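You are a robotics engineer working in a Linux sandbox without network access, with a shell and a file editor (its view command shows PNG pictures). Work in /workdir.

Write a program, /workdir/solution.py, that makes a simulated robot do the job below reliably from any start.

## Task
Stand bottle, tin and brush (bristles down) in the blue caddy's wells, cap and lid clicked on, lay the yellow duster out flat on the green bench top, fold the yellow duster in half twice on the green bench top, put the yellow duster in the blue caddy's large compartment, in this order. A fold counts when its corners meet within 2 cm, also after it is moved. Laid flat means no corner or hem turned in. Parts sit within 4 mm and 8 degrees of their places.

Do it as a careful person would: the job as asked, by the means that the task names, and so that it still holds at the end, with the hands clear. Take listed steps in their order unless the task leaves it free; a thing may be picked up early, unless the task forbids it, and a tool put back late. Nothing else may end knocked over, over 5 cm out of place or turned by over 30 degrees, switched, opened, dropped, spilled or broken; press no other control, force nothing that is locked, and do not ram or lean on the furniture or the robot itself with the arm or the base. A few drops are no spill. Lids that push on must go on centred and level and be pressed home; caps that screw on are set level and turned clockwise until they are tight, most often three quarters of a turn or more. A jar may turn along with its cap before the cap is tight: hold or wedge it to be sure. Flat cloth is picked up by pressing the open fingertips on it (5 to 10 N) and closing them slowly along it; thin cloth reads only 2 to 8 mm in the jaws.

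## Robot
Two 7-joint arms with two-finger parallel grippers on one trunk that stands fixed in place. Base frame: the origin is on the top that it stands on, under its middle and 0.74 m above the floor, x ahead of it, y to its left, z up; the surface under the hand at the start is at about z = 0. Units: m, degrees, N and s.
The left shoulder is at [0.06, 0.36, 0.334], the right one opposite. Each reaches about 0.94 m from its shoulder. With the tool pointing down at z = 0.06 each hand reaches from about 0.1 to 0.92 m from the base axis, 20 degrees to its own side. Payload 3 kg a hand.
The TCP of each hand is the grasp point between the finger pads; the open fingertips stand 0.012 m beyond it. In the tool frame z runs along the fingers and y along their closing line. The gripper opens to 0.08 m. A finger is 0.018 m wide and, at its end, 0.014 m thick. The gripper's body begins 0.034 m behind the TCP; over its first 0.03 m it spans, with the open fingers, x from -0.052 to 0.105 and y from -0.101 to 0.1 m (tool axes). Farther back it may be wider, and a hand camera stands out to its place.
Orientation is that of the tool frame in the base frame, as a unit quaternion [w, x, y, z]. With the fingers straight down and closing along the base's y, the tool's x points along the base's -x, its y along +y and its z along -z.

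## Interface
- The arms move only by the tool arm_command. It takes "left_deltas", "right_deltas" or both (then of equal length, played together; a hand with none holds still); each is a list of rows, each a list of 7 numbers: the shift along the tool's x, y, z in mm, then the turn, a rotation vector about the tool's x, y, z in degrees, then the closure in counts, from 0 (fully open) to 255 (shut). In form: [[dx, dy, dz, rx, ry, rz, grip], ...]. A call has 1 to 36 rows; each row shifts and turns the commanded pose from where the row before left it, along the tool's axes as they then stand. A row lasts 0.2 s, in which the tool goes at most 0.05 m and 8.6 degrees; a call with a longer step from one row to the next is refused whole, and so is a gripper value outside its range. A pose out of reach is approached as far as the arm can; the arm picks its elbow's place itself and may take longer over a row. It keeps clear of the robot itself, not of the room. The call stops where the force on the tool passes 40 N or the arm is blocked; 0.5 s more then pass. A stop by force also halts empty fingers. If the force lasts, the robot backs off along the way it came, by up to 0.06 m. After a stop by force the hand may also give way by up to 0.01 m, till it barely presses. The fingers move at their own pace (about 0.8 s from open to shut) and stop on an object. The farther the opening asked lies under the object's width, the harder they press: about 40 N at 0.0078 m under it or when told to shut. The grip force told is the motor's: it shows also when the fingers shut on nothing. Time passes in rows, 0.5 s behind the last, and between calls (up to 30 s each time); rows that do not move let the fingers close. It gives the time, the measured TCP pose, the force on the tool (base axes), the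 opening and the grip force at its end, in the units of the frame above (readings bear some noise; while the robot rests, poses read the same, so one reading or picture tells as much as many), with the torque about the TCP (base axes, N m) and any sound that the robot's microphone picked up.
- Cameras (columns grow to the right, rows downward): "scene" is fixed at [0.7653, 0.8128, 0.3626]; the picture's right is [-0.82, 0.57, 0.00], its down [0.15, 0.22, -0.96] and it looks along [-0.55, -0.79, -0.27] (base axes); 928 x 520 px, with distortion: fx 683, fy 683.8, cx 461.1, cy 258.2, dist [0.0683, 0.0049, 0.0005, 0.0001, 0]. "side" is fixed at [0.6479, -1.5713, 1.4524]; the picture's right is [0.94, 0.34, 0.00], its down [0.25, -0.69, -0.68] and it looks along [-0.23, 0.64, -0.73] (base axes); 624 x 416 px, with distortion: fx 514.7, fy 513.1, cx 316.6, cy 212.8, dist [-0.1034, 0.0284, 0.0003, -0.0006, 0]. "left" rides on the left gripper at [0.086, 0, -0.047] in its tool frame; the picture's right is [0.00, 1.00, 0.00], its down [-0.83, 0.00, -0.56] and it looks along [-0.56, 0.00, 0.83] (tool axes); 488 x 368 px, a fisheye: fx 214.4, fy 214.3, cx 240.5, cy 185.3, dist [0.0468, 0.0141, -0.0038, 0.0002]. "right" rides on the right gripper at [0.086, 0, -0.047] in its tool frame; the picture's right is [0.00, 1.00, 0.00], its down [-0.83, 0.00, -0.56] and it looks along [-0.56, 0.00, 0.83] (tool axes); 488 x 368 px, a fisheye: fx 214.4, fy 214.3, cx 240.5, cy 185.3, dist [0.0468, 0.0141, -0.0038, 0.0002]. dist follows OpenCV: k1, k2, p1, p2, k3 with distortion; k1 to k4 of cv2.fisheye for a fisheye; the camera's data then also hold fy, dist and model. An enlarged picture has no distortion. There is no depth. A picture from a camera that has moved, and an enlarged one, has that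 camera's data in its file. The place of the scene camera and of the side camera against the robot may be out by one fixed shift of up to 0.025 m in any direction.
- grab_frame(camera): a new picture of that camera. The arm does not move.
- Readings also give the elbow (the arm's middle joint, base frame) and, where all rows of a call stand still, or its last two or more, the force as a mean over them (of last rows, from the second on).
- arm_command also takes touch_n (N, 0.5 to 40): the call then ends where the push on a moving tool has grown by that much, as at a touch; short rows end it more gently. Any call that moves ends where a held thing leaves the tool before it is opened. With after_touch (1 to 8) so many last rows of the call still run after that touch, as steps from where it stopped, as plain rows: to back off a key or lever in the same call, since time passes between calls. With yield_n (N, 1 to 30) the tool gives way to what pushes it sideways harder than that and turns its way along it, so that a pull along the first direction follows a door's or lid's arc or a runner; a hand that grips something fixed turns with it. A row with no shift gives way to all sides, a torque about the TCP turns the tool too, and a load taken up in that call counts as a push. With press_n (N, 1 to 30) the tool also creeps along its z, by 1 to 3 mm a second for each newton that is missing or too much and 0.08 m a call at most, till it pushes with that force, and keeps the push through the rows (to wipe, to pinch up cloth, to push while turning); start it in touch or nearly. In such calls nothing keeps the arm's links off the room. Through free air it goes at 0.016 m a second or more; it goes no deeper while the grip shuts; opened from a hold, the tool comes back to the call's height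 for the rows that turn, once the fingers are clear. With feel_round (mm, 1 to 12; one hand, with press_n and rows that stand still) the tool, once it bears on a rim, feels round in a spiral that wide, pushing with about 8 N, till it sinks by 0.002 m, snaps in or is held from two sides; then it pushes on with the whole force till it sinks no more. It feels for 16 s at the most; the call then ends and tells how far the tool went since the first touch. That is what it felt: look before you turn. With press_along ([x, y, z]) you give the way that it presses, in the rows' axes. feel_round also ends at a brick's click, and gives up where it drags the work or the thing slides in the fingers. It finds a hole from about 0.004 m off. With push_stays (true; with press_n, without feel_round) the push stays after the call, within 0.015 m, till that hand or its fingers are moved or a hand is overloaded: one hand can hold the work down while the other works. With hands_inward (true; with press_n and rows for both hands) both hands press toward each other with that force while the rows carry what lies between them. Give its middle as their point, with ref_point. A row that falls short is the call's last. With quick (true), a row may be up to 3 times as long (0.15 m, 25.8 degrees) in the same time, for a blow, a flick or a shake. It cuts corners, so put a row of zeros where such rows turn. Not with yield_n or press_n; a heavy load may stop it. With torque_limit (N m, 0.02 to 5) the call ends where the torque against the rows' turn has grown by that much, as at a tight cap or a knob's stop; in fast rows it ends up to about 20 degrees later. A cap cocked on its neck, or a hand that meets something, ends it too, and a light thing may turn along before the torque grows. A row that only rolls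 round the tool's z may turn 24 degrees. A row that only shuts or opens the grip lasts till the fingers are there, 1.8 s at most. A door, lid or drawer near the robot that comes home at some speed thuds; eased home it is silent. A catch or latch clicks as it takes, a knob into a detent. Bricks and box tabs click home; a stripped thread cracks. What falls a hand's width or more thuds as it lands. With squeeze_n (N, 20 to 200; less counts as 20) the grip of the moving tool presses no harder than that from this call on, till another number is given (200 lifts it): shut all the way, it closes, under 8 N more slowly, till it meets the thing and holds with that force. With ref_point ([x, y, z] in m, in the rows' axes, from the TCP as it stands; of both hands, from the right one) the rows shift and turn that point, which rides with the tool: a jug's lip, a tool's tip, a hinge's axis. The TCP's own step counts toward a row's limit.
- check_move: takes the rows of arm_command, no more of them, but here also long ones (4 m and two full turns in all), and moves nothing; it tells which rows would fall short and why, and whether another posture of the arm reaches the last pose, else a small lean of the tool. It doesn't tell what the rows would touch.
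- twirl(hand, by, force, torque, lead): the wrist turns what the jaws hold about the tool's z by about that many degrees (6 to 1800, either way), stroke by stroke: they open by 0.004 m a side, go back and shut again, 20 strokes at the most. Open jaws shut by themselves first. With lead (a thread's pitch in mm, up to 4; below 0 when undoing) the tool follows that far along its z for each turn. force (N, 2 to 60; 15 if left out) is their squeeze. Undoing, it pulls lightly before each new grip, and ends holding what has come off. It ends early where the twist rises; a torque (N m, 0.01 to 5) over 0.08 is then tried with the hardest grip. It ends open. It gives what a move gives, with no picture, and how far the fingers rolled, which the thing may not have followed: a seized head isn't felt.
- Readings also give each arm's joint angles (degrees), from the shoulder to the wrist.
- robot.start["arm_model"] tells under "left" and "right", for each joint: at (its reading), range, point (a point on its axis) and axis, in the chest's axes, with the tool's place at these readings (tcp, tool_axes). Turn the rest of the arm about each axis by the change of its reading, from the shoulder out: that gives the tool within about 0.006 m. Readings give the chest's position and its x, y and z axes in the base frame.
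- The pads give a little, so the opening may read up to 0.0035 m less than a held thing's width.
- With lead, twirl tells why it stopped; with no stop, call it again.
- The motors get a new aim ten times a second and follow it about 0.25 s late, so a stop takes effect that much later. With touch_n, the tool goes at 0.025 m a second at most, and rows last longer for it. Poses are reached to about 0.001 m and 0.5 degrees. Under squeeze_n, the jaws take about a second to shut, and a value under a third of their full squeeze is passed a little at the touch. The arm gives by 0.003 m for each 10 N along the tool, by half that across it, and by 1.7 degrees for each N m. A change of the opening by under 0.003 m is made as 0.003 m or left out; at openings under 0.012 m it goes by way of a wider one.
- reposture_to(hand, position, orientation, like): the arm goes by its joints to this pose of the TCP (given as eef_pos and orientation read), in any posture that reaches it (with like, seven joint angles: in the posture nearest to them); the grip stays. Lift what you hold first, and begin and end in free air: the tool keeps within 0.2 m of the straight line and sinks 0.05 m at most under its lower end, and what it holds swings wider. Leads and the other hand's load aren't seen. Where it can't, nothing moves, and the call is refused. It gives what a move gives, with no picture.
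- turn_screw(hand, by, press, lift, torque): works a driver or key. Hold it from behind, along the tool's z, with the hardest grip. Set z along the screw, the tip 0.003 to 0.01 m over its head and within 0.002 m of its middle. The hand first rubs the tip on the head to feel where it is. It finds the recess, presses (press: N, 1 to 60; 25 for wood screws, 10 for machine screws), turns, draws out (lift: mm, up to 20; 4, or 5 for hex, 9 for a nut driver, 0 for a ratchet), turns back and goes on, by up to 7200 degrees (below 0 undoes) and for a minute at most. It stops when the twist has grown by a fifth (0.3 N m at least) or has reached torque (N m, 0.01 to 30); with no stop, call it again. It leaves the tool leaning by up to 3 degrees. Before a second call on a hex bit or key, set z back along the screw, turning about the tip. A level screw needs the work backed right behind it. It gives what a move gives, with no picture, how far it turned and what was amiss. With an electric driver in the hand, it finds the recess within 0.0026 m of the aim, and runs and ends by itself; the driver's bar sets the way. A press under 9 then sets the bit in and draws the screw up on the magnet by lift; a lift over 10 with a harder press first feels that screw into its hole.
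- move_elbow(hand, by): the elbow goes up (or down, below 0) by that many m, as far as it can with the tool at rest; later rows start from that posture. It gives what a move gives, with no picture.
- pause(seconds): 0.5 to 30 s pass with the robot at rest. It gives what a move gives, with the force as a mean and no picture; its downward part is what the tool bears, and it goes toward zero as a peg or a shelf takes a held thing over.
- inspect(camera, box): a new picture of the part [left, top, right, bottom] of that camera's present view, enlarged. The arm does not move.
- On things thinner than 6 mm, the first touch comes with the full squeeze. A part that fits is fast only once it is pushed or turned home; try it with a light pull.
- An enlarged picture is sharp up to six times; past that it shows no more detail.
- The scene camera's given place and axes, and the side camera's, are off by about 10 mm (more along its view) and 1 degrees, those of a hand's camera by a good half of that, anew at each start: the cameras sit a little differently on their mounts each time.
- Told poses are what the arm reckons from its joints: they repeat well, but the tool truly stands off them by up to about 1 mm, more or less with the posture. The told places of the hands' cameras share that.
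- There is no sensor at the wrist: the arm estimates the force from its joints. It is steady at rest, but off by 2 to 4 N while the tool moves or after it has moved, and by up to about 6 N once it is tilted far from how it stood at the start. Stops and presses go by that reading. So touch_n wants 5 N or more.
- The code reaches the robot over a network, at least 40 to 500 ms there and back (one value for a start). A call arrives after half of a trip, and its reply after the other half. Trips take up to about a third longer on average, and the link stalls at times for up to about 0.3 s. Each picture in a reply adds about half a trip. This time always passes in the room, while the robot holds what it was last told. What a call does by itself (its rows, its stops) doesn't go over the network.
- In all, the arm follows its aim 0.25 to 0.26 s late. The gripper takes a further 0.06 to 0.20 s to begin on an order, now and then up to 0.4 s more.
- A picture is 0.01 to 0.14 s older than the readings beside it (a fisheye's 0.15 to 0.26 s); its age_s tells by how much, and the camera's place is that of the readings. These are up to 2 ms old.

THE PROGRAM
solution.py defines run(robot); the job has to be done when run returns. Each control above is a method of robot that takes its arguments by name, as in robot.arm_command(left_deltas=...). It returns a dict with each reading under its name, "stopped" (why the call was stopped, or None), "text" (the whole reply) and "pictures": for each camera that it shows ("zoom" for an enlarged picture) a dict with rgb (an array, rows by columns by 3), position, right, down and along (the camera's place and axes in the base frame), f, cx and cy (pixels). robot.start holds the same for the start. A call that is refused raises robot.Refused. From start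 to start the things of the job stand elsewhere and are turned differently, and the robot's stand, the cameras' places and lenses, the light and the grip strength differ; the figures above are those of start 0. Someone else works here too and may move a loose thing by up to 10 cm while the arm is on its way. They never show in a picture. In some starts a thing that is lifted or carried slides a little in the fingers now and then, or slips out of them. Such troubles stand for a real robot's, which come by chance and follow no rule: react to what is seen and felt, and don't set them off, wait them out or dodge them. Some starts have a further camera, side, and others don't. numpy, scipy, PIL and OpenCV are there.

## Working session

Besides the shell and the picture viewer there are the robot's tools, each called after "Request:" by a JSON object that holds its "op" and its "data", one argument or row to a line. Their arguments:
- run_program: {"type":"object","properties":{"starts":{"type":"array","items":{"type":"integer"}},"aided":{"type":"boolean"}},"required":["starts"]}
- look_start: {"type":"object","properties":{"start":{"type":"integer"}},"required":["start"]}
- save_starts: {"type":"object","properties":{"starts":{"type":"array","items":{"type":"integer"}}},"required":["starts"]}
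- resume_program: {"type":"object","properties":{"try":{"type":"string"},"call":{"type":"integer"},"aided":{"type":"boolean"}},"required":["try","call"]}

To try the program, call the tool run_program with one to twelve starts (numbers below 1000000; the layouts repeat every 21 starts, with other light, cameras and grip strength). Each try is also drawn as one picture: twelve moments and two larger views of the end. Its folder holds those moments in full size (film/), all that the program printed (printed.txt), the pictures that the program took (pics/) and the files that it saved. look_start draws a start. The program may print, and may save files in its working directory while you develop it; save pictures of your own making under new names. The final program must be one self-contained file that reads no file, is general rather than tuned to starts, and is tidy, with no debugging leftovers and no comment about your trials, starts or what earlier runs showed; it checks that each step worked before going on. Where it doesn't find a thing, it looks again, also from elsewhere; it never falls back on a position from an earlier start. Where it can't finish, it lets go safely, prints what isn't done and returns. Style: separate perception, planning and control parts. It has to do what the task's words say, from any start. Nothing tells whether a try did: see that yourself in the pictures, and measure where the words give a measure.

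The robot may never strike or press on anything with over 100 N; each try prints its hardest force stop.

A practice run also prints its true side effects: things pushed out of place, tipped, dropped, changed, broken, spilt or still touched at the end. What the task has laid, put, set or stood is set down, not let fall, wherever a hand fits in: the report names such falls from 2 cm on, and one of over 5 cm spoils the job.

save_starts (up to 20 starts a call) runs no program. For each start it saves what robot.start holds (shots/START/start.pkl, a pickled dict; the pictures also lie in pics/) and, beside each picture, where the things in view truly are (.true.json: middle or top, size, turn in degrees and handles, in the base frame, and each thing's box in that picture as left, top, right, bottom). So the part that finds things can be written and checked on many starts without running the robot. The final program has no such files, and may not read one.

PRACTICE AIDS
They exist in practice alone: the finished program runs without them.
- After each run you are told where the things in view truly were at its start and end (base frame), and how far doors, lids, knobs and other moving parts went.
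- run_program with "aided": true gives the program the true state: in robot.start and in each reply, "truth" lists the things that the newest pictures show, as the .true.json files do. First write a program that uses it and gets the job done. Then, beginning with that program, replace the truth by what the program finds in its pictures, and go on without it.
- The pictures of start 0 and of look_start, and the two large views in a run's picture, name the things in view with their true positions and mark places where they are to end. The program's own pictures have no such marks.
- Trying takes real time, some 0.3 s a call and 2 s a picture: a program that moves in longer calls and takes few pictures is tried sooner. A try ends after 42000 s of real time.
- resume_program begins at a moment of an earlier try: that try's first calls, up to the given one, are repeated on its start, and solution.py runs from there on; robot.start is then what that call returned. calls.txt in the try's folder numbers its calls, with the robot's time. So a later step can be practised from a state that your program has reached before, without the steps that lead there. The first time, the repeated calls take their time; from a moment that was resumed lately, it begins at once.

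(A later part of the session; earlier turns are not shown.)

```bash
cd /workdir; cat src/b_see.py
```

```text
# ======================================================================================
# Perception
# ======================================================================================

class Picture:
    """A hand camera's picture and its place.  `mount` is the error of the told place:
    a shift and a rotation vector in the camera's own axes."""

    def __init__(self, data, mount, cast=(0.0, 0.0)):
        self.rgb = cv2.GaussianBlur(np.asarray(data['rgb'], np.float32), (0, 0), 0.9)
        self.told_origin = TO_BENCH @ data['position']
        self.told_axes = TO_BENCH @ np.column_stack([data['right'], data['down'], data['along']])
        self.focal = np.array([data['f'], data.get('fy', data['f'])])
        self.centre = np.array([data['cx'], data['cy']])
        self.bend = np.array([*data['dist'][::-1], 1.0]) if data.get('model') == 'fisheye' else None
        self.cast = np.array(cast)
        self.remount(mount)

    def remount(self, mount):
        self.origin = self.told_origin + self.told_axes @ mount[:3]
        self.axes = self.told_axes @ Rotation.from_rotvec(mount[3:]).as_matrix()

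    def project(self, points):
        local = (points - self.origin) @ self.axes
        flat, depth = local[..., :2], local[..., 2:]
        if self.bend is None:
            return self.centre + self.focal * flat / np.maximum(depth, 1e-4)
        angle = np.arctan2(length(flat)[..., None], depth)
        return self.centre + self.focal * unit(flat) * angle * np.polyval(self.bend, angle ** 2)

    def rays(self, pixels):
        flat = (pixels - self.centre) / self.focal
        if self.bend is None:
            return unit(np.column_stack([flat, np.ones(len(flat))])) @ self.axes.T
        angles = np.linspace(0, 1.5, 300)
        angle = np.interp(length(flat), angles * np.polyval(self.bend, angles ** 2), angles)
        return np.column_stack([unit(flat) * np.sin(angle)[:, None], np.cos(angle)]) @ self.axes.T

    def spot(self, pixels, z):
        """Where the rays of pixels meet a level plane."""
        rays = self.rays(pixels)
        return self.origin + rays * (z - self.origin[2]) / np.minimum(rays[:, 2:], -0.05)

    def pixel(self, point):
        """The size of a pixel at a point."""
        return length(point - self.origin) / self.focal[0]

    def shows(self, pixels):
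        return ((pixels > 2) & (pixels < np.array(self.rgb.shape[1::-1]) - 3)).all(axis=-1)

    def sample(self, pixels):
        pixels = np.clip(pixels, -9999, 9999).astype(np.float32)
        return cv2.remap(self.rgb, pixels[..., 0], pixels[..., 1], cv2.INTER_LINEAR)

    def top_view(self, area, z, cell):
        """The picture laid on a level plane: rows run along v, columns along u."""
        u, v = np.meshgrid(np.arange(area[0], area[1], cell), np.arange(area[2], area[3], cell))
        return self.sample(self.project(np.dstack([u, v, np.full_like(u, z)])))

    def mask(self, colour, rgb=None):
        rgb = self.rgb if rgb is None else rgb
        red, blue = np.moveaxis(tint(rgb) - self.cast, -1, 0)
        mask = COLOURS[colour](red, blue)
        if colour == 'cream':                # glare bleaches it
            mask |= (rgb[..., :2].min(axis=-1) > 240) & (rgb[..., 2] < rgb[..., 1] - 9)
        return mask.astype(np.uint8)


def tint(rgb):
    """Log of red and of blue over green, which shade hardly changes."""
    logs = np.log(rgb + 6.0)
    return logs[..., [0, 2]] - logs[..., [1]]


# Tints relative to that of the green bench top, which takes the camera's colour cast out.
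COLOURS = {
    'green': lambda red, blue: (np.abs(red) < 0.15) & (np.abs(blue) < 0.12),
    'blue': lambda red, blue: (blue > 0.28) & (red < 0.2),
    'teal': lambda red, blue: (blue - red > 0.13) & (blue > 0.07) & (blue < 0.31) & (blue - red > 1.6 * blue - 0.15),
    'red': lambda red, blue: (red > 0.55) & (blue > 0.0),
    'wood': lambda red, blue: (red > 0.38) & (red < 0.8) & (blue > -0.38) & (blue < -0.05),
    'cream': lambda red, blue: (red > 0.26) & (red < 0.43) & (blue > -0.09) & (blue < 0.055),
    'yellow': lambda red, blue: (red > 0.28) & (red < 0.75) & (blue < -0.22),
}


def bench_tint(picture):
    """The commonest greenish tint on the bench top."""
    tints = tint(picture.top_view(BENCH, 0.0, 0.005)).reshape(-1, 2)
    return np.median(tints[(tints[:, 0] < -0.1) & (tints[:, 1] < 0.0)], axis=0)


def blobs(mask, smallest):
    mask = cv2.morphologyEx(mask, cv2.MORPH_OPEN, np.ones((3, 3), np.uint8))
    contours, _ = cv2.findContours(mask, cv2.RETR_EXTERNAL, cv2.CHAIN_APPROX_NONE)
    contours = sorted(contours, key=cv2.contourArea, reverse=True)
    return [c[:, 0].astype(float) for c in contours if cv2.contourArea(c) >= smallest]


def solve(residuals, start, tolerance, rounds=3):
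    """Gauss-Newton least squares that discounts residuals beyond the tolerance."""
    values = np.array(start, float)
    for _ in range(rounds):
        now = residuals(values)
        slopes = np.column_stack([residuals(values + step) - now for step in 1e-5 * np.eye(len(values))]) / 1e-5
        weights = 1 / np.sqrt(1 + (now / tolerance) ** 2)
        values -= np.linalg.lstsq(slopes * weights[:, None], now * weights, rcond=1e-6)[0]
    return values


# ---- the caddy, which also serves to calibrate the camera's mount

def caddy_edges():
    """Points on the caddy's edges, their level outward normals, and whether they are on a well."""
    def box(half, count):
        ends = corners(*half, 0.0)
        share = np.linspace(0.12, 0.88, count)[:, None]
        sides = [(a, b) for a, b in zip(ends, np.roll(ends, -1, axis=0))]
        return (np.vstack([a + share * (b - a) for a, b in sides]),
                np.repeat([unit(a + b) for a, b in sides], count, axis=0))

    def circle(radius):
        return ring(radius, 0.0, 48), ring(1.0, 0.0, 48)

    rims = [(box(CADDY_HALF, 24), (0, 0, 0.0228), 1, False)]
    for name, outer, inner, z in (('bottle', circle(0.0240), circle(0.0175), 0.0261),
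                                  ('tin', circle(0.0299), circle(0.0246), 0.0179)):
        rims += [(outer, (*PARTS[name].well, z), 1, True), (inner, (*PARTS[name].well, z), -1, True)]
    rims.append((box((0.0356, 0.0116), 8), (*PARTS['brush'].well, 0.0183), -1, True))
    return (np.vstack([points + middle for (points, _), middle, _, _ in rims]),
            np.vstack([side * normals for (_, normals), _, side, _ in rims]),
            np.concatenate([np.full(len(points), well) for (points, _), _, _, well in rims]))


CADDY_POINTS, CADDY_NORMALS, CADDY_ON_WELL = caddy_edges()


def find_caddy(picture):
    """The caddy's rough place, from its blue outline and the dark wells at one end."""
    cell = 0.002
    for outline in blobs(picture.mask('blue', picture.top_view(BENCH, CADDY_RIM, cell)), 0.03 / cell ** 2):
        middle, size, angle = cv2.minAreaRect((outline * cell + BENCH[::2]).astype(np.float32))
        if np.abs(np.sort(size) / 2 - CADDY_HALF).max() < 0.018:
            yaw = angle if size[0] < size[1] else angle + 90
            places = [Place(*middle, 0.0, wrap(yaw + flip)) for flip in (0, 180)]
            return min(places, key=lambda place: picture.mask('blue', picture.sample(
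                picture.project(place.carry(CADDY_POINTS[CADDY_ON_WELL]))[None])).sum())
    return None


def match_caddy(picture, place, reach):
    """Looks for each caddy edge within reach of where it should be.  Returns the function
    that gives, for any place of the caddy, how far the edges that were found lie from it."""
    points, normals = place.carry(CADDY_POINTS), CADDY_NORMALS @ place.axes.T
    pixels = picture.project(points)
    along = unit(picture.project(points + 1e-4 * np.cross(normals, UP)) - pixels)
    across = along @ [[0, -1], [1, 0]]
    scale = ((picture.project(points + 1e-4 * normals) - pixels) * across).sum(axis=1) / 1e-4
    across, scale = across * np.sign(scale)[:, None], np.abs(scale)

    facing = (unit(picture.origin - points) * normals).sum(axis=1)
    to_green, to_blue, to_dark = (0, 0.7, -0.7), (-0.4, 0, 0.9), (-0.58, -0.58, -0.58)
    change = np.where(CADDY_ON_WELL[:, None], np.where(facing[:, None] < 0, to_blue, to_dark), to_green)
    share = np.linspace(-1, 1, 61)
    lines = pixels[:, None] + across[:, None] * (np.maximum(reach * scale, 2.5)[:, None] * share)[..., None]
    rise = sum(picture.sample(lines + (side * along + 0.7 * across)[:, None])
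               - picture.sample(lines + (side * along - 0.7 * across)[:, None]) for side in (-1.5, 0, 1.5)) / 3
    strength = (rise * change[:, None]).sum(axis=2)
    best = np.argmax(strength * np.exp(-0.5 * share ** 2), axis=1)
    rows = np.arange(len(best))
    found = ((strength[rows, best] > 2.5) & (np.abs(share[best]) < 0.95) & picture.shows(lines).all(axis=1)
             & ((facing < -0.1) | ((facing > 0.1) & CADDY_ON_WELL)))
    if reach > 0.004:
        found &= ~CADDY_ON_WELL
    edges, across = lines[rows, best][found], across[found]
    metres = picture.pixel(points[found])
    return lambda at: ((picture.project(at.carry(CADDY_POINTS[found])) - edges) * across).sum(axis=1) * metres


def calibrate(pictures, caddy):
    """Fits the camera's mount and the caddy's place to pictures from several sides."""
    values = np.array([0, 0, 0, 0, 0, 0, caddy.u, caddy.v, caddy.yaw])

    def apply(fit):
        for picture in pictures:
            picture.remount(fit[:6])
        return Place(fit[6], fit[7], 0.0, fit[8])

    for reach in (0.02, 0.01, 0.005, 0.002, 0.0015, 0.001):
        matches = [match_caddy(picture, apply(values), reach) for picture in pictures]

        def residuals(fit):
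            place = apply(fit)
            return np.concatenate([match(place) for match in matches] + [0.02 * fit[:3], 0.02 * fit[3:6]])
        values = solve(residuals, values, 0.3 * reach)
    return values[:6], apply(values), np.median(np.abs(residuals(values)))


def track_caddy(picture, caddy):
    """The caddy's place as this picture shows it, or None if it isn't about where it was."""
    best, most = None, 50
    for reaches in ((0.003, 0.002, 0.001), (0.015, 0.007, 0.003, 0.002, 0.001)):
        values = np.array(caddy[:4])
        for reach in reaches:
            match = match_caddy(picture, Place(*values), reach)
            values = solve(lambda fit: np.r_[match(Place(*fit)), 10 * fit[2], 0.0005 * (fit[3] - caddy.yaw)],
                           values, 0.15 * reach)
        place = Place(values[0], values[1], 0.0, values[3])
        misses = np.abs(match(place))
        hits = (misses < max(0.0003, 0.5 * picture.pixel(place.point))).sum()
        if hits > max(most, 0.55 * len(misses)):
            best, most = place, hits
    return best


# ---- the parts

Sighting = namedtuple('Sighting', 'place misfit')
DIRECTIONS = heading(np.arange(0, 360, 5))


def patch_misfit(picture, outline, name):
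    """Returns the function that gives, for any place of a part, how far each point of a blob's outline
    lies outside the part's coloured patch, and by how much the patch is wider than the blob."""
    rays = picture.rays(outline[::len(outline) // 60 + 1])
    sight = unit(rays.mean(axis=0))
    side = unit(np.cross(sight, picture.axes[:, 0]))
    frame = np.column_stack([side, np.cross(sight, side), sight])

    def spread(vectors):
        local = vectors @ frame
        return (local[:, :2] / local[:, 2:]) @ DIRECTIONS

    seen = spread(rays) + 1 / picture.focal[0]

    def misfit(place):
        patch = place.carry(PARTS[name].patch) - picture.origin
        extents, distance = spread(patch), length(patch.mean(axis=0))
        outside = (seen - extents.max(axis=0)).max(axis=1)
        wider = np.ptp(extents, axis=0) - np.ptp(seen, axis=0)
        if name == 'bottle':
            for end, outward in zip(np.split(np.arange(len(patch)), 2), (-1, 1)):
                if outward * patch[end[0]] @ place.axes[:, 2] < 0:
                    outside = np.maximum(outside, -(seen - extents[end].max(axis=0)).max(axis=1))
            facing = ((PARTS[name].patch * [1, 1, 0]) @ place.axes.T * patch).sum(axis=1) < 0
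            wider = np.ptp(extents[facing if facing.any() else slice(None)], axis=0) - np.ptp(seen, axis=0)
            wider -= np.clip(wider, 0, 0.004 / distance)
        return outside * distance, wider * distance

    return misfit


def fit_part(picture, outline, name, posture):
    """Fits a part, resting as `posture` says, to a blob: its place on the bench and its turn."""
    middle = posture.carry(PARTS[name].patch).mean(axis=0)
    if name == 'bottle':
        axis = posture.axes[:, 2]
        middle -= 0.012 * unit(np.cross(axis, np.cross(picture.rays(outline).mean(axis=0), axis)))
    spot = picture.spot(outline, middle[2]).mean(axis=0)
    place = posture._replace(u=posture.u + spot[0] - middle[0], v=posture.v + spot[1] - middle[1])
    free = ('u', 'v') if name != 'brush' and posture.upright else ('u', 'v', 'yaw')
    misfit = patch_misfit(picture, outline, name)
    values = [getattr(place, key) for key in free]
    for tolerance in (0.004, 0.0005):
        values = solve(lambda fit: misfit(place._replace(**dict(zip(free, fit))))[0], values, tolerance)
    place = place._replace(**dict(zip(free, values)))
    outside, wider = misfit(place)
    return Sighting(place, np.abs(outside).mean() + np.abs(wider).mean() / 4)


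def floor_under(picture, name, place, caddy):
    """The height of what a part rests on: the caddy's floor, the bare bench, or else the board."""
    if in_caddy(place.point, caddy):
        return CADDY_FLOOR
    hull = place.carry(PARTS[name].hull)
    foot = hull[hull[:, 2] < hull[:, 2].min() + 0.012]
    around = (foot + 0.006 * unit((foot - foot.mean(axis=0)) * [1, 1, 0])) * [1, 1, 0]
    outline = cv2.convexHull(picture.project(hull).astype(np.float32))
    pixels = [pixel for pixel in picture.project(around) if cv2.pointPolygonTest(outline, tuple(pixel), False) < 0]
    green = picture.mask('green', picture.sample(np.array([pixels]))).mean() if pixels else 1.0
    return 0.0 if green > 0.4 or in_caddy(place.point, caddy, 0.1) else BOARD_TOP


def right_way_round(picture, name, place):
    """Of the two ways for a part to lie with its coloured patch in one place, that in which it hides the bench."""
    part = PARTS[name]
    body = part.hull + 0.15 * (part.hull.mean(axis=0) - part.hull)
    u, v, _ = 2 * place.carry(part.patch).mean(axis=0) - place.point
    return min(place, place._replace(u=u, v=v, yaw=place.yaw + 180),
               key=lambda at: picture.mask('green', picture.sample(picture.project(at.carry(body))[None])).sum())


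def explain_blob(picture, outline, name, caddy):
    """The likeliest way for a part to show as this blob: standing, in or on its well, or lying."""
    part, turns = PARTS[name], (0, 60, 120)

    def rest(posture):
        place = fit_part(picture, outline, name, posture).place
        floor = floor_under(picture, name, place, caddy)
        return fit_part(picture, outline, name, place._replace(z=posture.z + floor))

    fits = [rest(Place(0, 0, 0, yaw)) for yaw in (turns if name == 'brush' else turns[:1])]
    if length(fits[0].place.point - seat_of(name, caddy).point) < 0.15:
        fits += [fit_part(picture, outline, name, Place(0, 0, z, caddy.yaw)) for z in (part.seat, part.mouth)]
    best = min(fits, key=lambda fit: fit.misfit)
    if name != 'lid' and best.misfit > 0.0003 + 0.5 * picture.pixel(best.place.point):
        on_side = dict(roll=90) if name == 'brush' else dict(tilt=90)
        lying = min((rest(Place(0, 0, part.width / 2, yaw, **on_side)) for yaw in turns), key=lambda fit: fit.misfit)
        if 1.5 * lying.misfit < best.misfit:
            return Sighting(right_way_round(picture, name, lying.place), lying.misfit)
    return best


def patches(picture, colour):
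    """The outlines and the rough places of the blobs of a colour that are about the size of a part."""
    for outline in blobs(picture.mask(colour), 12):
        spot = picture.spot(outline, 0.03).mean(axis=0)
        size = 2 * cv2.minEnclosingCircle(outline.astype(np.float32))[1] * picture.pixel(spot)
        if on_bench(spot) and 0.012 < size < 0.13:
            yield outline, spot


def see_parts(picture, names, caddy):
    """The places of those of the named parts that a picture shows."""
    seen = []
    for colour in {PARTS[name].colour for name in names}:
        rivals = [name for name in PARTS if PARTS[name].colour == colour]
        for outline, spot in patches(picture, colour):
            if picture.shows(outline).all() and np.ptp(outline, axis=0).max() * picture.pixel(spot) > 0.016:
                fits = {name: explain_blob(picture, outline, name, caddy) for name in rivals}
                name = min(fits, key=lambda name: fits[name].misfit)
                if name in names and fits[name].misfit < 0.0012 + 0.6 * picture.pixel(spot):
                    seen.append((fits[name].misfit, name, fits[name].place))
    return {name: place for _, name, place in sorted(seen, reverse=True)}


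# ---- the duster

Tip = namedtuple('Tip', 'point legs angle')             # legs: the outline's directions away from it
Quad = namedtuple('Quad', 'corners sides dent')         # dent: how far the outline strays from the sides


def duster_outline(picture, z):
    """The outline of the largest yellow blob on the bench, taken to lie at a height:
    anticlockwise, with a point to each millimetre."""
    for outline in blobs(picture.mask('yellow'), 150):
        points = picture.spot(outline, z)[::-1, :2]
        if on_bench(points.mean(axis=0)):
            points = (points + np.roll(points, 1, axis=0) + np.roll(points, -1, axis=0)) / 3
            points = points if cv2.contourArea(points.astype(np.float32), True) > 0 else points[::-1]
            way = np.cumsum(length(points - np.roll(points, 1, axis=0)))
            return np.column_stack([np.interp(np.arange(0, way[-1], 0.001), way, x, period=way[-1]) for x in points.T])
    return None


def middle_of(outline):
    moments = cv2.moments((1000 * outline).astype(np.float32))
    return np.array([moments['m10'], moments['m01']]) / moments['m00'] / 1000


def find_tips(outline):
    """The outline's sharp outward corners."""
    def ahead(steps):
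        return np.roll(outline, -steps, axis=0)

    legs = np.stack([unit(ahead(23) - ahead(6)), unit(ahead(-23) - ahead(-6))], axis=1)
    chords = unit(ahead(10) - outline), unit(ahead(-10) - outline)
    sharpness = np.where((left_of(chords[0]) * chords[1]).sum(axis=1) > 0, (chords[0] * chords[1]).sum(axis=1), -1)
    peaks = sharpness >= np.max([np.roll(sharpness, steps) for steps in range(-15, 16)], axis=0)
    angles = np.degrees(np.arccos(np.clip((legs[:, 0] * legs[:, 1]).sum(axis=1), -1, 1)))
    return [Tip(outline[i], legs[i], angles[i]) for i in np.flatnonzero(peaks & (sharpness > -0.65) & (angles < 112))]


def fit_quad(outline):
    """The outline's four outermost corners, anticlockwise from that toward -u and -v."""
    box = cv2.boxPoints(cv2.minAreaRect((1000 * outline).astype(np.float32)))
    along, across = unit(box[1] - box[0]), unit(box[2] - box[1])
    diagonals = np.array([-along - across, along - across, along + across, across - along])
    ends = outline[np.argmax(outline @ diagonals.T, axis=0)]
    ends = np.roll(ends, -np.argmin(ends.sum(axis=1)), axis=0)
    frame = (1000 * ends).astype(np.float32)
    dent = max(abs(cv2.pointPolygonTest(frame, tuple(1000 * point), True)) for point in outline[::3]) / 1000
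    return Quad(ends, length(np.roll(ends, -1, axis=0) - ends), dent)


def side_toward(quad, way):
    """The ends, anticlockwise, of the side that faces a bearing."""
    first = np.argmax(unit(np.roll(quad.corners, -1, axis=0) - quad.corners) @ left_of(heading(way)))
    return quad.corners[first], quad.corners[(first + 1) % 4]


def crossing(outline, point, inward):
    """Where a line through a point enters the outline, and where it leaves it."""
    aside = np.abs((outline - point) @ left_of(inward))
    depths = (outline - point)[aside < aside.min() + 0.01] @ inward
    return point + depths.min() * inward, point + depths.max() * inward


def duster_is_gone(picture, outline):
    """Whether bare bench now shows where the duster's border lay."""
    border = outline + 0.008 * left_of(unit(np.roll(outline, -5, axis=0) - np.roll(outline, 5, axis=0)))
    pixels = picture.project(np.column_stack([border, np.zeros(len(border))]))
    colours = picture.sample(pixels[picture.shows(pixels)][None]) if picture.shows(pixels).any() else None
    return colours is not None and picture.mask('green', colours).sum() > 0.4 * picture.mask('yellow', colours).sum()


def cloth_lies_at(picture, point, radius):
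    """Whether the duster covers much of a spot on the bench."""
    spot = np.vstack([ring(share * radius, 0.002, 16) for share in (0.3, 0.7, 1.0)]) + np.append(point, 0)
    return picture.mask('yellow', picture.sample(picture.project(spot)[None])).mean() > 0.3
```

```bash
cd /workdir; cat src/c_plan.py
```

```text
# ======================================================================================
# Planning
# ======================================================================================

def underside(x, y, z, step=0.006):
    """Points that fill a level rectangle."""
    xs, ys = (np.linspace(*span, int((span[1] - span[0]) / step) + 2) for span in (x, y))
    return np.array([(a, b, z) for a in xs for b in ys])


HAND_BODY = np.vstack([underside((-0.026, 0.026), (-0.101, 0.101), -0.036),
                       underside((-0.033, 0.033), (-0.101, 0.101), -0.075, 0.02),
                       underside((-0.052, -0.026), (-0.02, 0.02), -0.034),
                       underside((-0.052, -0.05), (-0.02, 0.02), -0.07),
                       underside((0.072, 0.105), (-0.014, 0.014), -0.036),
                       underside((-0.05, 0.05), (-0.05, 0.05), -0.13, 0.025)])
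FINGER = np.vstack([underside((-0.009, 0.009), (0.0, 0.014), 0.012), underside((-0.011, 0.011), (0.014, 0.026), -0.02)])


def hand_points(pose):
    finger = FINGER + [0, pose.gap / 2, 0]
    return pose.point + np.vstack([HAND_BODY, finger, finger * [1, -1, 1]]) @ pose.axes.T


class Relief:
    """A height map of the things on the bench, each grown sideways by a margin."""
    CELL = 0.002
    CORNER = np.array([BENCH[0] - 0.2, BENCH[2] - 0.2])

    def __init__(self, solids, margin):
        self.heights = np.zeros((600, 800), np.float32)
        levels = [(z, points[points[:, 2] > z - 0.002]) for points in solids for z in np.unique(points[:, 2].round(3))]
        for z, points in sorted(levels, key=lambda level: level[0]):
            outline = cv2.convexHull(self.cells(points).astype(np.int32))
            cv2.fillConvexPoly(self.heights, outline, float(z))
            cv2.polylines(self.heights, [outline], True, float(z), int(2 * margin / self.CELL) + 1)

    def cells(self, points):
        return np.clip(np.round((points[:, :2] - self.CORNER) / self.CELL).astype(int), 0, (799, 599))

    def room(self, points):
        """By how much points could sink before one of them meets something."""
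        column, row = self.cells(points).T
        return (points[:, 2] - self.heights[row, column]).min()


class Scene:
    """What was last seen on the bench."""

    def __init__(self, shoulders):
        self.shoulders, self.shoulder = shoulders, shoulders['right']
        self.columns = [(point[:2], 0.07) for point in shoulders.values()] + [(np.zeros(2), 0.05)]
        self.caddy, self.duster, self.parts = None, None, {}

    def relief(self, margin, without=None):
        solids = [place.carry(PARTS[name].hull) for name, place in self.parts.items() if name != without]
        solids += [self.caddy.carry(corners(*CADDY_HALF, CADDY_RIM))]
        solids += [] if self.duster is None else [self.duster]
        return Relief(solids, margin)

    def camera_is_clear(self, pose):
        """Whether the hand's camera keeps off the arms' bases and the post between them."""
        camera = (pose.point + pose.axes @ (0.09, 0, -0.05))[:2]
        return all(length(camera - middle) > radius + 0.02 for middle, radius in self.columns)

    def crowding(self, point, hand):
        """By how much a hand is too near to the robot's own parts, or to the bench's edge."""
        gaps = [length(hand[::4, :2] - middle).min() - radius - 0.015 for middle, radius in self.columns]
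        gaps += [length((point - self.shoulder)[:2]) - 0.31, 0.0 if on_bench(point, 0.05) else -0.05]
        return -sum(min(gap, 0.0) for gap in gaps)

    def easy_yaw(self, point):
        """The middle of the right hand's range of yaw at a point."""
        return wrap(bearing(point - self.shoulder), 60) + 45


Hold = namedtuple('Hold', 'shift axes')     # a held part's frame in the hand's
PLAY = 0.016                                # by how much the jaws open wider than a part
RIGHTING = 45                               # the hand's pitch when it takes a part to stand it up


def hold_of(pose, place):
    return Hold((place.point - pose.point) @ pose.axes, pose.axes.T @ place.axes)


def held_points(name, hold, pose):
    return pose.point + (hold.shift + PARTS[name].hull @ hold.axes.T) @ pose.axes.T


def tip_drop(pitch):
    """How far the fingertips reach below the grasp point."""
    return 0.012 * np.cos(np.radians(pitch)) + 0.009 * abs(np.sin(np.radians(pitch)))


def grasp_of(name, place, yaw, pitch):
    """The pose, with about that yaw, that takes a part.  One that lies is taken near its top, across its axis."""
    part = PARTS[name]
    if place.upright:
        yaw = wrap(place.yaw, yaw, 180) if name == 'brush' else yaw
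        return Pose(place.u, place.v, place.z + part.grip, yaw, pitch, 0, part.width + PLAY)
    u, v, z = place.carry([0, 0, min(part.grip + 0.006, part.height - 0.005)])
    width = np.ptp(part.hull[:, 0])
    return Pose(u, v, max(z, z - part.width / 2 + tip_drop(pitch)) + 0.002,
                wrap(bearing(place.axes[:, 2]), yaw, 360 if pitch == RIGHTING else 180), pitch, 0, width + PLAY)


def grasps(name, scene):
    """Poses that take a part without touching its neighbours, the easiest first.  Where a part
    lies on the bare bench, the hand leans over its top, so that it can stand it up."""
    place, relief = scene.parts[name], scene.relief(0.003, name)
    easy = scene.easy_yaw(place.point)
    round_part = place.upright and name != 'brush'
    turns = (0, -25, 25, -55, 55, -85, 85, -115, -150) if round_part else (0, 90, -90)
    options = [(easy + turn_by, pitch) for turn_by in turns for pitch in (-15, -21, 0, 15)]
    if not place.upright and place.z < PARTS[name].width / 2 + 0.001:
        options.insert(0, (easy, RIGHTING))
    for pose in dict.fromkeys(grasp_of(name, place, yaw, pitch) for yaw, pitch in options):
        if relief.room(hand_points(pose)) > 0.0 and scene.camera_is_clear(pose):
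            yield pose


def settings(name, scene, grasp, target):
    """Poses that set a part, taken at `grasp`, down at a target; those with the least turning first.
    A lying part is stood up as far as the hand can lean, or else laid where it can be stood up next."""
    place, easy = scene.parts[name], scene.easy_yaw(target.point)
    hold = hold_of(grasp, place)

    def setting(yaw, pitch):
        pose = Pose(0.0, 0.0, 0.0, yaw, pitch, 0.0, grasp.gap - 0.004)
        return pose.shifted(*(target.point - pose.axes @ hold.shift)[:2], target.z - held_points(name, hold, pose)[:, 2].min())

    yaws, pitch = [grasp.yaw] + [wrap(target.yaw + yaw, easy) for yaw in range(0, 360, 15)], grasp.pitch
    if pitch == RIGHTING:
        pitch = next(pitch for pitch in range(RIGHTING - 90, 0) if hand_points(setting(0, pitch))[:len(HAND_BODY), 2].min() > 0.005)
    elif not place.upright:
        yaws = [easy + 45, easy - 135]
    elif name == 'brush':
        yaws = [wrap(grasp.yaw - place.yaw + target.yaw + flip, easy) for flip in (0, 180)]
    relief = scene.relief(0.006, name)
    return sorted((setting(yaw, pitch) for yaw in yaws if abs(yaw - easy) < 140),
                  key=lambda pose: abs(pose.yaw - grasp.yaw)
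                  - 1e5 * min(0.0, relief.room(hand_points(pose)[:len(HAND_BODY)]) - 0.009))


def carry_route(name, scene, hold, start, end):
    """The route that carries a part lowest over the bench while the arm keeps well off the robot."""
    relief = scene.relief(0.012, name)
    relief.heights[relief.heights > 0] += 0.01
    side = np.cross(UP, unit((end.point - start.point) * [1, 1, 0]))
    share = np.linspace(0, 1, int(length(end.point - start.point) / 0.03) + 4)
    swerves = np.linspace(-0.18, 0.18, 25)
    bends = 6 * (swerves[:, None] - swerves) ** 2 + (np.abs(swerves[:, None] - swerves) > 0.035)
    totals, stations, choices = np.where(np.abs(swerves) < 1e-6, 0.0, 1e3), [], []
    for done in share:
        yaw, pitch = (np.interp(done, (0.2, 0.95), ends) for ends in ((start.yaw, end.yaw), (start.pitch, end.pitch)))
        pose = Pose(0.0, 0.0, 0.0, yaw, pitch, 0.0, 0.0)
        hand = hand_points(pose.but(gap=end.gap - 0.012))
        load = np.vstack([hand, held_points(name, hold, pose)])
        points = (start.point + done * (end.point - start.point) + np.outer(swerves, side)) * [1, 1, 0]
        needs = np.array([0.014 - relief.room(load + point) for point in points])
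        costs = needs + [4 * scene.crowding(point, hand + point) for point in points]
        stations.append([pose.but(u=u, v=v, z=z) for (u, v, _), z in zip(points, needs)])
        choices.append((totals + bends).argmin(axis=1))
        totals = costs + ((totals + bends).min(axis=1) if done else totals)
    lane, route = len(swerves) // 2, []
    for station, choice in zip(stations[::-1], choices[::-1]):
        route.insert(0, station[lane])
        lane = choice[lane]
    needs = np.array([pose.z for pose in route])
    needs[[0, -1]] = np.maximum(needs[[0, -1]], (start.z, end.z))
    apart = np.abs(np.arange(len(needs))[:, None] - np.arange(len(needs)))
    heights = (needs - 0.015 * np.maximum(apart - 1, 0)).max(axis=1)
    return [pose.but(z=z) for pose, z in zip(route, heights)] + [end.but(gap=0.0)]


def thumb_on(name, seat, setting):
    """The pose that rests the shut fingertips on the middle of a seated part."""
    pose = setting.but(gap=0.0)
    tip = pose.axes @ (-0.009 * np.sign(pose.pitch), 0, 0.012)
    return pose.shifted(*seat.carry([0, 0, PARTS[name].height]) - tip - pose.point)


def free_spots(scene, near, name):
    """Bare spots of the bench with room for the hand all round, the nearest first."""
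    relief = scene.relief(0.004, name)
    spots = [np.array([u, v, 0.0]) for u in np.arange(0.1, 0.8, 0.03) for v in np.arange(-0.05, 0.38, 0.03)]
    free = [spot for spot in spots if length((spot - scene.shoulder)[:2]) > 0.33
            and relief.room(spot + lathe((0.02, 0.001), (0.06, 0.001), (0.09, 0.03), (0.125, 0.03))) > 0]
    return sorted(free, key=lambda spot: length(spot - near))


# ---- the duster

# A way to lay held cloth down.  end: where the hands' middle ends;  way: the bearing that they lead it along
# profile: from the hang on, how far short of the end they are, and how high;  lean: how far the fingers point back
Lay = namedtuple('Lay', 'end way profile lean')

WHOLE = ((0.29, 0.33), (0.28, 0.285), (0.235, 0.225), (0.10, 0.08), (0.037, 0.025), (0.0, 0.0165))
HALVED = ((0.19, 0.175), (0.18, 0.14), (0.13, 0.105), (0.03, 0.035), (0.0, 0.027))
Lays = namedtuple('Lays', 'spot spreads fold')
TOWARD_LEFT = heading(135)

# Openings of the jaws that hold so many layers of the duster lightly.
FOUR_LAYERS, EIGHT_LAYERS = 0.0035, 0.009
# The second fold: how much of the strip's end the jaws gather, and the arc (share of the way, height) that they take.
GATHER = 0.036
ARC = ((0.02, 0.03), (0.11, 0.06), (0.29, 0.095), (0.5, 0.112), (0.72, 0.095), (0.9, 0.055), (1.0, 0.025))
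# Stowing: how far short of its end the hand is, how high, and how far its fingers point ahead.  Pointing ahead
# keeps the bend at the jaws as it was in the pinch, so that the top layer is not drawn out.
OVER_WALL = ((0.30, 0.05, 20), (0.235, 0.075, 30), (0.135, 0.08, 30), (0.06, 0.065, 25), (0.0, 0.04, 5), (0.0, 0.036, -15))


def plan_lays(caddy):
    """Where the duster is laid at each step: on clear bench beside the caddy, in both hands' reach."""
    spot = np.array([np.clip(caddy.carry(corners(*CADDY_HALF, 0))[:, 0].min() - 0.19, 0.24, 0.32), 0.26])
    crease = np.array([spot[0], np.clip(caddy.carry([*COMPARTMENT, 0])[1] + 0.05, 0.32, 0.385)])
    return Lays(spot, (Lay(spot + (0, 0.135), 90, WHOLE, 0), Lay(spot - (0, 0.135), -90, WHOLE, 0)),
                Lay(crease, 90, HALVED, 25))


def wrist_bend(pose, shoulder):
    """About how far the wrist is bent at a pose on the bench.  A straight wrist misreads forces."""
    away, lean = (pose.point - shoulder)[:2], np.degrees(pose.axes[:2, 2])
    return np.hypot(max(112 * (length(away) - 0.35) - 1.4 * lean @ unit(away), 0), lean @ left_of(unit(away)))


def hands_are_clear(poses):
    return len(poses) < 2 or cKDTree(hand_points(poses['left'])).query(hand_points(poses['right']))[0].min() > 0.010


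def share_out(scene, *poses, hands=('right', 'left')):
    """Gives each pose to the hand on its side, leaning so that the wrists are bent and the hands
    keep apart, with the fingertips just off the cloth.  None if the hands would meet."""
    leans = []
    for hand, pose in zip(hands, sorted(poses, key=lambda pose: pose.point[:2] @ TOWARD_LEFT)):
        yaw = wrap(pose.yaw, 135 if hand == 'right' else -45)
        options = [pose.but(z=pose.z + tip_drop(pitch), yaw=yaw, pitch=pitch) for pitch in (0, 5, -5, 10, -10, 15, -15)]
        leans.append([(abs(option.pitch - 1) + 4 * max(0, 15 - wrist_bend(option, scene.shoulders[hand])), option)
                      for option in options])
    choices = sorted(product(*leans), key=lambda choice: sum(cost for cost, _ in choice))
    return next(filter(hands_are_clear, (dict(zip(hands, [pose for _, pose in choice])) for choice in choices)), None)


def pinch_at(point, facing, gap, z=0.004):
    """A pinch whose jaws close across the direction that the back of the hand faces."""
    return Pose(point[0], point[1], z, bearing(facing), 0.0, 0.0, gap)


def tip_pinch(tip, toward, straight):
    """A narrow tip is taken across its width; a corner by the hem that leads toward the other hand,
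    and a little way along it where that hem runs straight from hand to hand."""
    if tip.angle < 60:
        inward = unit(tip.legs.sum(axis=0))
        return pinch_at(tip.point + 0.015 * inward, inward, 0.06)
    hem, other = sorted(tip.legs, key=lambda leg: -leg @ toward)
    hem, inset = (unit(toward), 0.04) if straight else (hem, 0.013)
    inward = left_of(hem) * np.sign(left_of(hem) @ other)
    return pinch_at(tip.point + inset * hem + 0.012 * inward, hem, 0.05)


def spreading_grips(scene, outline, led):
    """Pinches to hang the duster from, each with the spacing for the hang: first the two ends of a
    straight hem, then two tips that stick out of the heap, and last any one part that sticks out.
    What trailed when the duster was last led along the bench is likelier to be a hem than a crease."""
    middle, options = middle_of(outline), []
    if in_caddy(np.append(middle, 0), scene.caddy):
        yield share_out(scene, pinch_at(middle, heading(scene.caddy.yaw + 90), 0.05, 0.012)), 0.0
    for a, b in combinations(find_tips(outline), 2):
        span, lead = b.point - a.point, 150 * ((a.point + b.point) / 2 - middle) @ led
        in_line = min((a.legs @ unit(span)).max(), -(b.legs @ unit(span)).min()) > 0.95
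        flaw = abs(a.angle - 90) + abs(b.angle - 90)
        if in_line and flaw < 30 and 0.85 < length(span) / DUSTER_SIDE < 1.05:
            options.append((flaw + lead + 0.4 * abs(wrap(bearing(span), 0, 180)), a, b, None))
        elif 0.1 < length(span) < 1.05 * DUSTER_SIDE:
            cost = sum(500 - 1000 * length(tip.point - middle) + 2 * max(0, tip.angle - 92) for tip in (a, b))
            options.append((cost + lead, a, b, 0.25))
    for _, a, b, spacing in sorted(options, key=lambda option: option[0]):
        grips = share_out(scene, *(tip_pinch(tip, other.point - tip.point, spacing is None) for tip, other in ((a, b), (b, a))))
        if grips:
            yield grips, spacing
    for point in (outline[np.argmax(length(outline - middle))], outline[np.argmax(outline[:, 0])]):
        inward = unit(middle - point)
        yield share_out(scene, pinch_at(point + 0.02 * inward, inward, 0.06)), 0.0


def is_spread(quad):
    """Whether the duster lies open, though a hem may stand up or a corner be turned in."""
    return quad.sides.min() > 0.84 * DUSTER_SIDE and quad.dent < 0.02


def is_flat(quad):
    return quad.sides.min() > 0.953 * DUSTER_SIDE and quad.dent < 0.008


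def lies_handy(quad, spot):
    """Whether the duster lies near a spot and about square to the bench."""
    return length(quad.corners.mean(axis=0) - spot) < 0.08 and abs(bearing(quad.corners[1] - quad.corners[0])) < 15


def is_folded(quad, times):
    """Whether the outline is that of the duster folded in half so many times, with no layer sticking out."""
    shares = np.array([1.0 if times == 1 else 0.5, 0.5] * 2)
    excess = quad.sides - shares * DUSTER_SIDE
    return quad.dent < 0.015 and excess.min() > -0.02 and (excess < shares * 0.014).all()


def in_compartment(outline, caddy):
    inside = (outline - caddy.point[:2]) @ caddy.axes[:2, :2] - COMPARTMENT
    return (np.abs(inside).max(axis=0) < COMPARTMENT_HALF).all()


def skew(quad):
    """By how much the first diagonal is longer than the second."""
    return length(quad.corners[2] - quad.corners[0]) - length(quad.corners[3] - quad.corners[1])


def corner_strokes(scene, quad, strokes):
    """For each hand, where its shut fingertips rest on one of the given corners, and that corner's stroke."""
    plan = {}
    for corner, stroke in strokes.items():
        outward = unit(quad.corners[corner] - quad.corners[corner - 2])
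        hand, point = 'left' if outward[0] < 0 else 'right', quad.corners[corner] - 0.035 * outward
        away, pitch = point - scene.shoulders[hand][:2], 5 if hand == 'left' else 15
        plan[hand] = Pose(*point, 0.004 + tip_drop(pitch), bearing(away), pitch, 0, 0.0), stroke
    return plan


def smoothing_strokes(scene, quad, led):
    """Strokes that draw the duster away from the hem that it was led by, so that this hem unrolls."""
    room = BENCH[3] + 0.005 - quad.corners[:, 1].max() if led[1] < 0 else np.inf
    stroke = -led * min(0.018 + DUSTER_SIDE - quad.sides.min(), 0.06, max(room, 0.01))
    return corner_strokes(scene, quad, {corner: stroke for corner in np.argsort(quad.corners @ led)[:2]})


def squaring_strokes(scene, quad):
    """Strokes that stretch the shorter diagonal."""
    stretch = 0.001 + 0.45 * abs(skew(quad))
    return corner_strokes(scene, quad, {corner: stretch * unit(quad.corners[corner] - quad.corners[corner - 2])
                                        for corner in ((1, 3) if skew(quad) > 0 else (0, 2))})


def crease_grips(scene, quad, way):
    """Pinches at the middles of two opposite hems, which hang the duster folded in half.  The half that
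    is laid underneath takes the longer way round the fold, so they are shifted toward the other half."""
    a, b = (np.mean(side_toward(quad, way + side), axis=0) - 0.003 * heading(way) for side in (-90, 90))
    along = unit(b - a)
    return share_out(scene, pinch_at(a + 0.021 * along, along, 0.04), pinch_at(b - 0.021 * along, -along, 0.04))


def edge_pinch(edge, inward, facing, depth, z):
    """A pinch with one finger on the cloth and the other, tilted down to the bench, just beside its edge."""
    gap = depth + 0.006
    pinch = pinch_at(edge + (depth - gap / 2) * inward, facing, gap, z)
    return pinch.but(roll=-2.7 * np.sign(left_of(facing) @ inward))


def strip_end(outline, ends, outward):
    """The two points of the once folded duster's end that lie just inside its hems and its crease,
    given about where the corners of that end are."""
    points = []
    for corner, side, inset in zip(ends, (-1, 1), (0.020, 0.014)):
        near = outline[length(outline - corner) < max(0.04, 0.025 + length(outline - corner).min())]
        across = side * unit(ends[1] - ends[0])
        line = corner + (((near - corner) @ across).max() - inset) * across
        points.append(crossing(near, line, outward)[1])
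    return np.array(points)


def end_grips(scene, outline, ends, along):
    """Pinches that gather both layers at the end of the once folded duster."""
    hems, crease = strip_end(outline, ends, -along)
    return share_out(scene, edge_pinch(hems, along, -left_of(along), GATHER, 0.006),
                     edge_pinch(crease, along, left_of(along), GATHER, 0.006))


def folding_paths(held, far_end):
    """The hands' arcs that bring the gathered end down on the far one.  It is led a little past,
    since the upper half falls back when the folded duster is drawn along."""
    across = unit(far_end[1] - far_end[0])
    span = (held['left'].point - held['right'].point)[:2]
    first = far_end[0] - (GATHER - 0.004) * left_of(across)
    goals, swing = {'right': first, 'left': first + length(span) * across}, bearing(across) - bearing(span)
    return {hand: [pose.shifted(*share * (goals[hand] - pose.point[:2])).but(
                z=z, yaw=pose.yaw + share * swing, roll=(1 - share) * pose.roll) for share, z in ARC]
            for hand, pose in held.items()}


def ironing_path(pose, along):
    """From where a hand set the gathered end down: it opens to give the pleat room, then strokes and presses it flat."""
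    opening = [pose.shifted(*gap / 2 * along).but(gap=gap) for gap in (0.015, 0.03, 0.045)]
    behind, on_end = (pose.shifted(*way * along).but(gap=0.0, z=tip_drop(pose.pitch)) for way in (-0.015, GATHER - 0.012))
    return [*opening, opening[-1].but(z=0.06), behind.but(z=0.06), behind.but(z=0.06), behind.shifted(dz=0.012),
            on_end.shifted(dz=0.011), *[on_end.shifted(dz=0.0025)] * 10, on_end.but(z=0.06)]


def bundle_grip(scene, outline, quad):
    """A pinch that gathers the twice folded duster's last crease, far from the loose corners, and the way that it sweeps."""
    hems, closed = side_toward(quad, 0)
    inward = left_of(unit(closed - hems))
    edge, _ = crossing(outline, closed - 0.034 * unit(closed - hems), inward)
    return share_out(scene, edge_pinch(edge, inward, closed - hems, 0.032, 0.009)), inward


def stowing_path(held, caddy):
    """Draws the folded duster over the caddy's wall, keeping its loose corners on the ground as long as may be."""
    way, end = heading(caddy.yaw), caddy.carry([COMPARTMENT[0] + 0.060, COMPARTMENT[1] + 0.032, 0])[:2]
    to_go, yaw = (end - held.point[:2]) @ way, np.clip(held.yaw, caddy.yaw + 84, caddy.yaw + 92)
    return [held.shifted(*0.004 * way).but(z=0.03)] + [
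        Pose(*(end - short * way), z, yaw, 5, roll, held.gap) for short, z, roll in OVER_WALL if short < max(to_go - 0.01, 0.14)]


def laying_paths(scene, held, spacing, lay):
    """The hands' paths up to the hang, and from there down to where the cloth lies."""
    across = wrap(lay.way + 90, 135, 180)
    points = np.array([held[hand].point[:2] for hand in held])
    span = held['left'].point - held['right'].point if len(held) == 2 else np.zeros(2)
    before = np.array([*points.mean(axis=0), wrap(bearing(span), 135), length(span[:2])])
    after = np.array([*(lay.end - lay.profile[0][0] * heading(lay.way)), across,
                      before[3] + 0.003 if spacing is None else spacing])
    up, down = {}, {}
    for hand, pose in held.items():
        side, yaw = (0.5, across - 180) if hand == 'left' else (-0.5, across)
        pitch, roll = pose.pitch, lay.lean * np.sin(np.radians(lay.way - yaw))
        if lay.profile is WHOLE:
            last = pinch_at(lay.end + side * after[3] * heading(across), heading(yaw), 0.0)
            pitch = share_out(scene, last, hands=[hand])[hand].pitch
        up[hand] = [pose.but(z=0.06)]
        for done in (0.25, 0.5, 0.75, 1.0):
            u, v, angle, apart = before + done * (after - before)
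            up[hand].append(Pose(*(np.array([u, v]) + side * apart * heading(angle)),
                                 np.interp(done, (0, 0.5), (0.06, lay.profile[0][1])), pose.yaw + done * (yaw - pose.yaw),
                                 *[np.interp(done, (0.25, 1), ends) for ends in ((pose.pitch, pitch), (0, roll))], 0.0))
        down[hand] = [up[hand][-1].shifted(*(lay.profile[0][0] - short) * heading(lay.way)).but(z=z)
                      for short, z in lay.profile[1:]]
    return up, down
```

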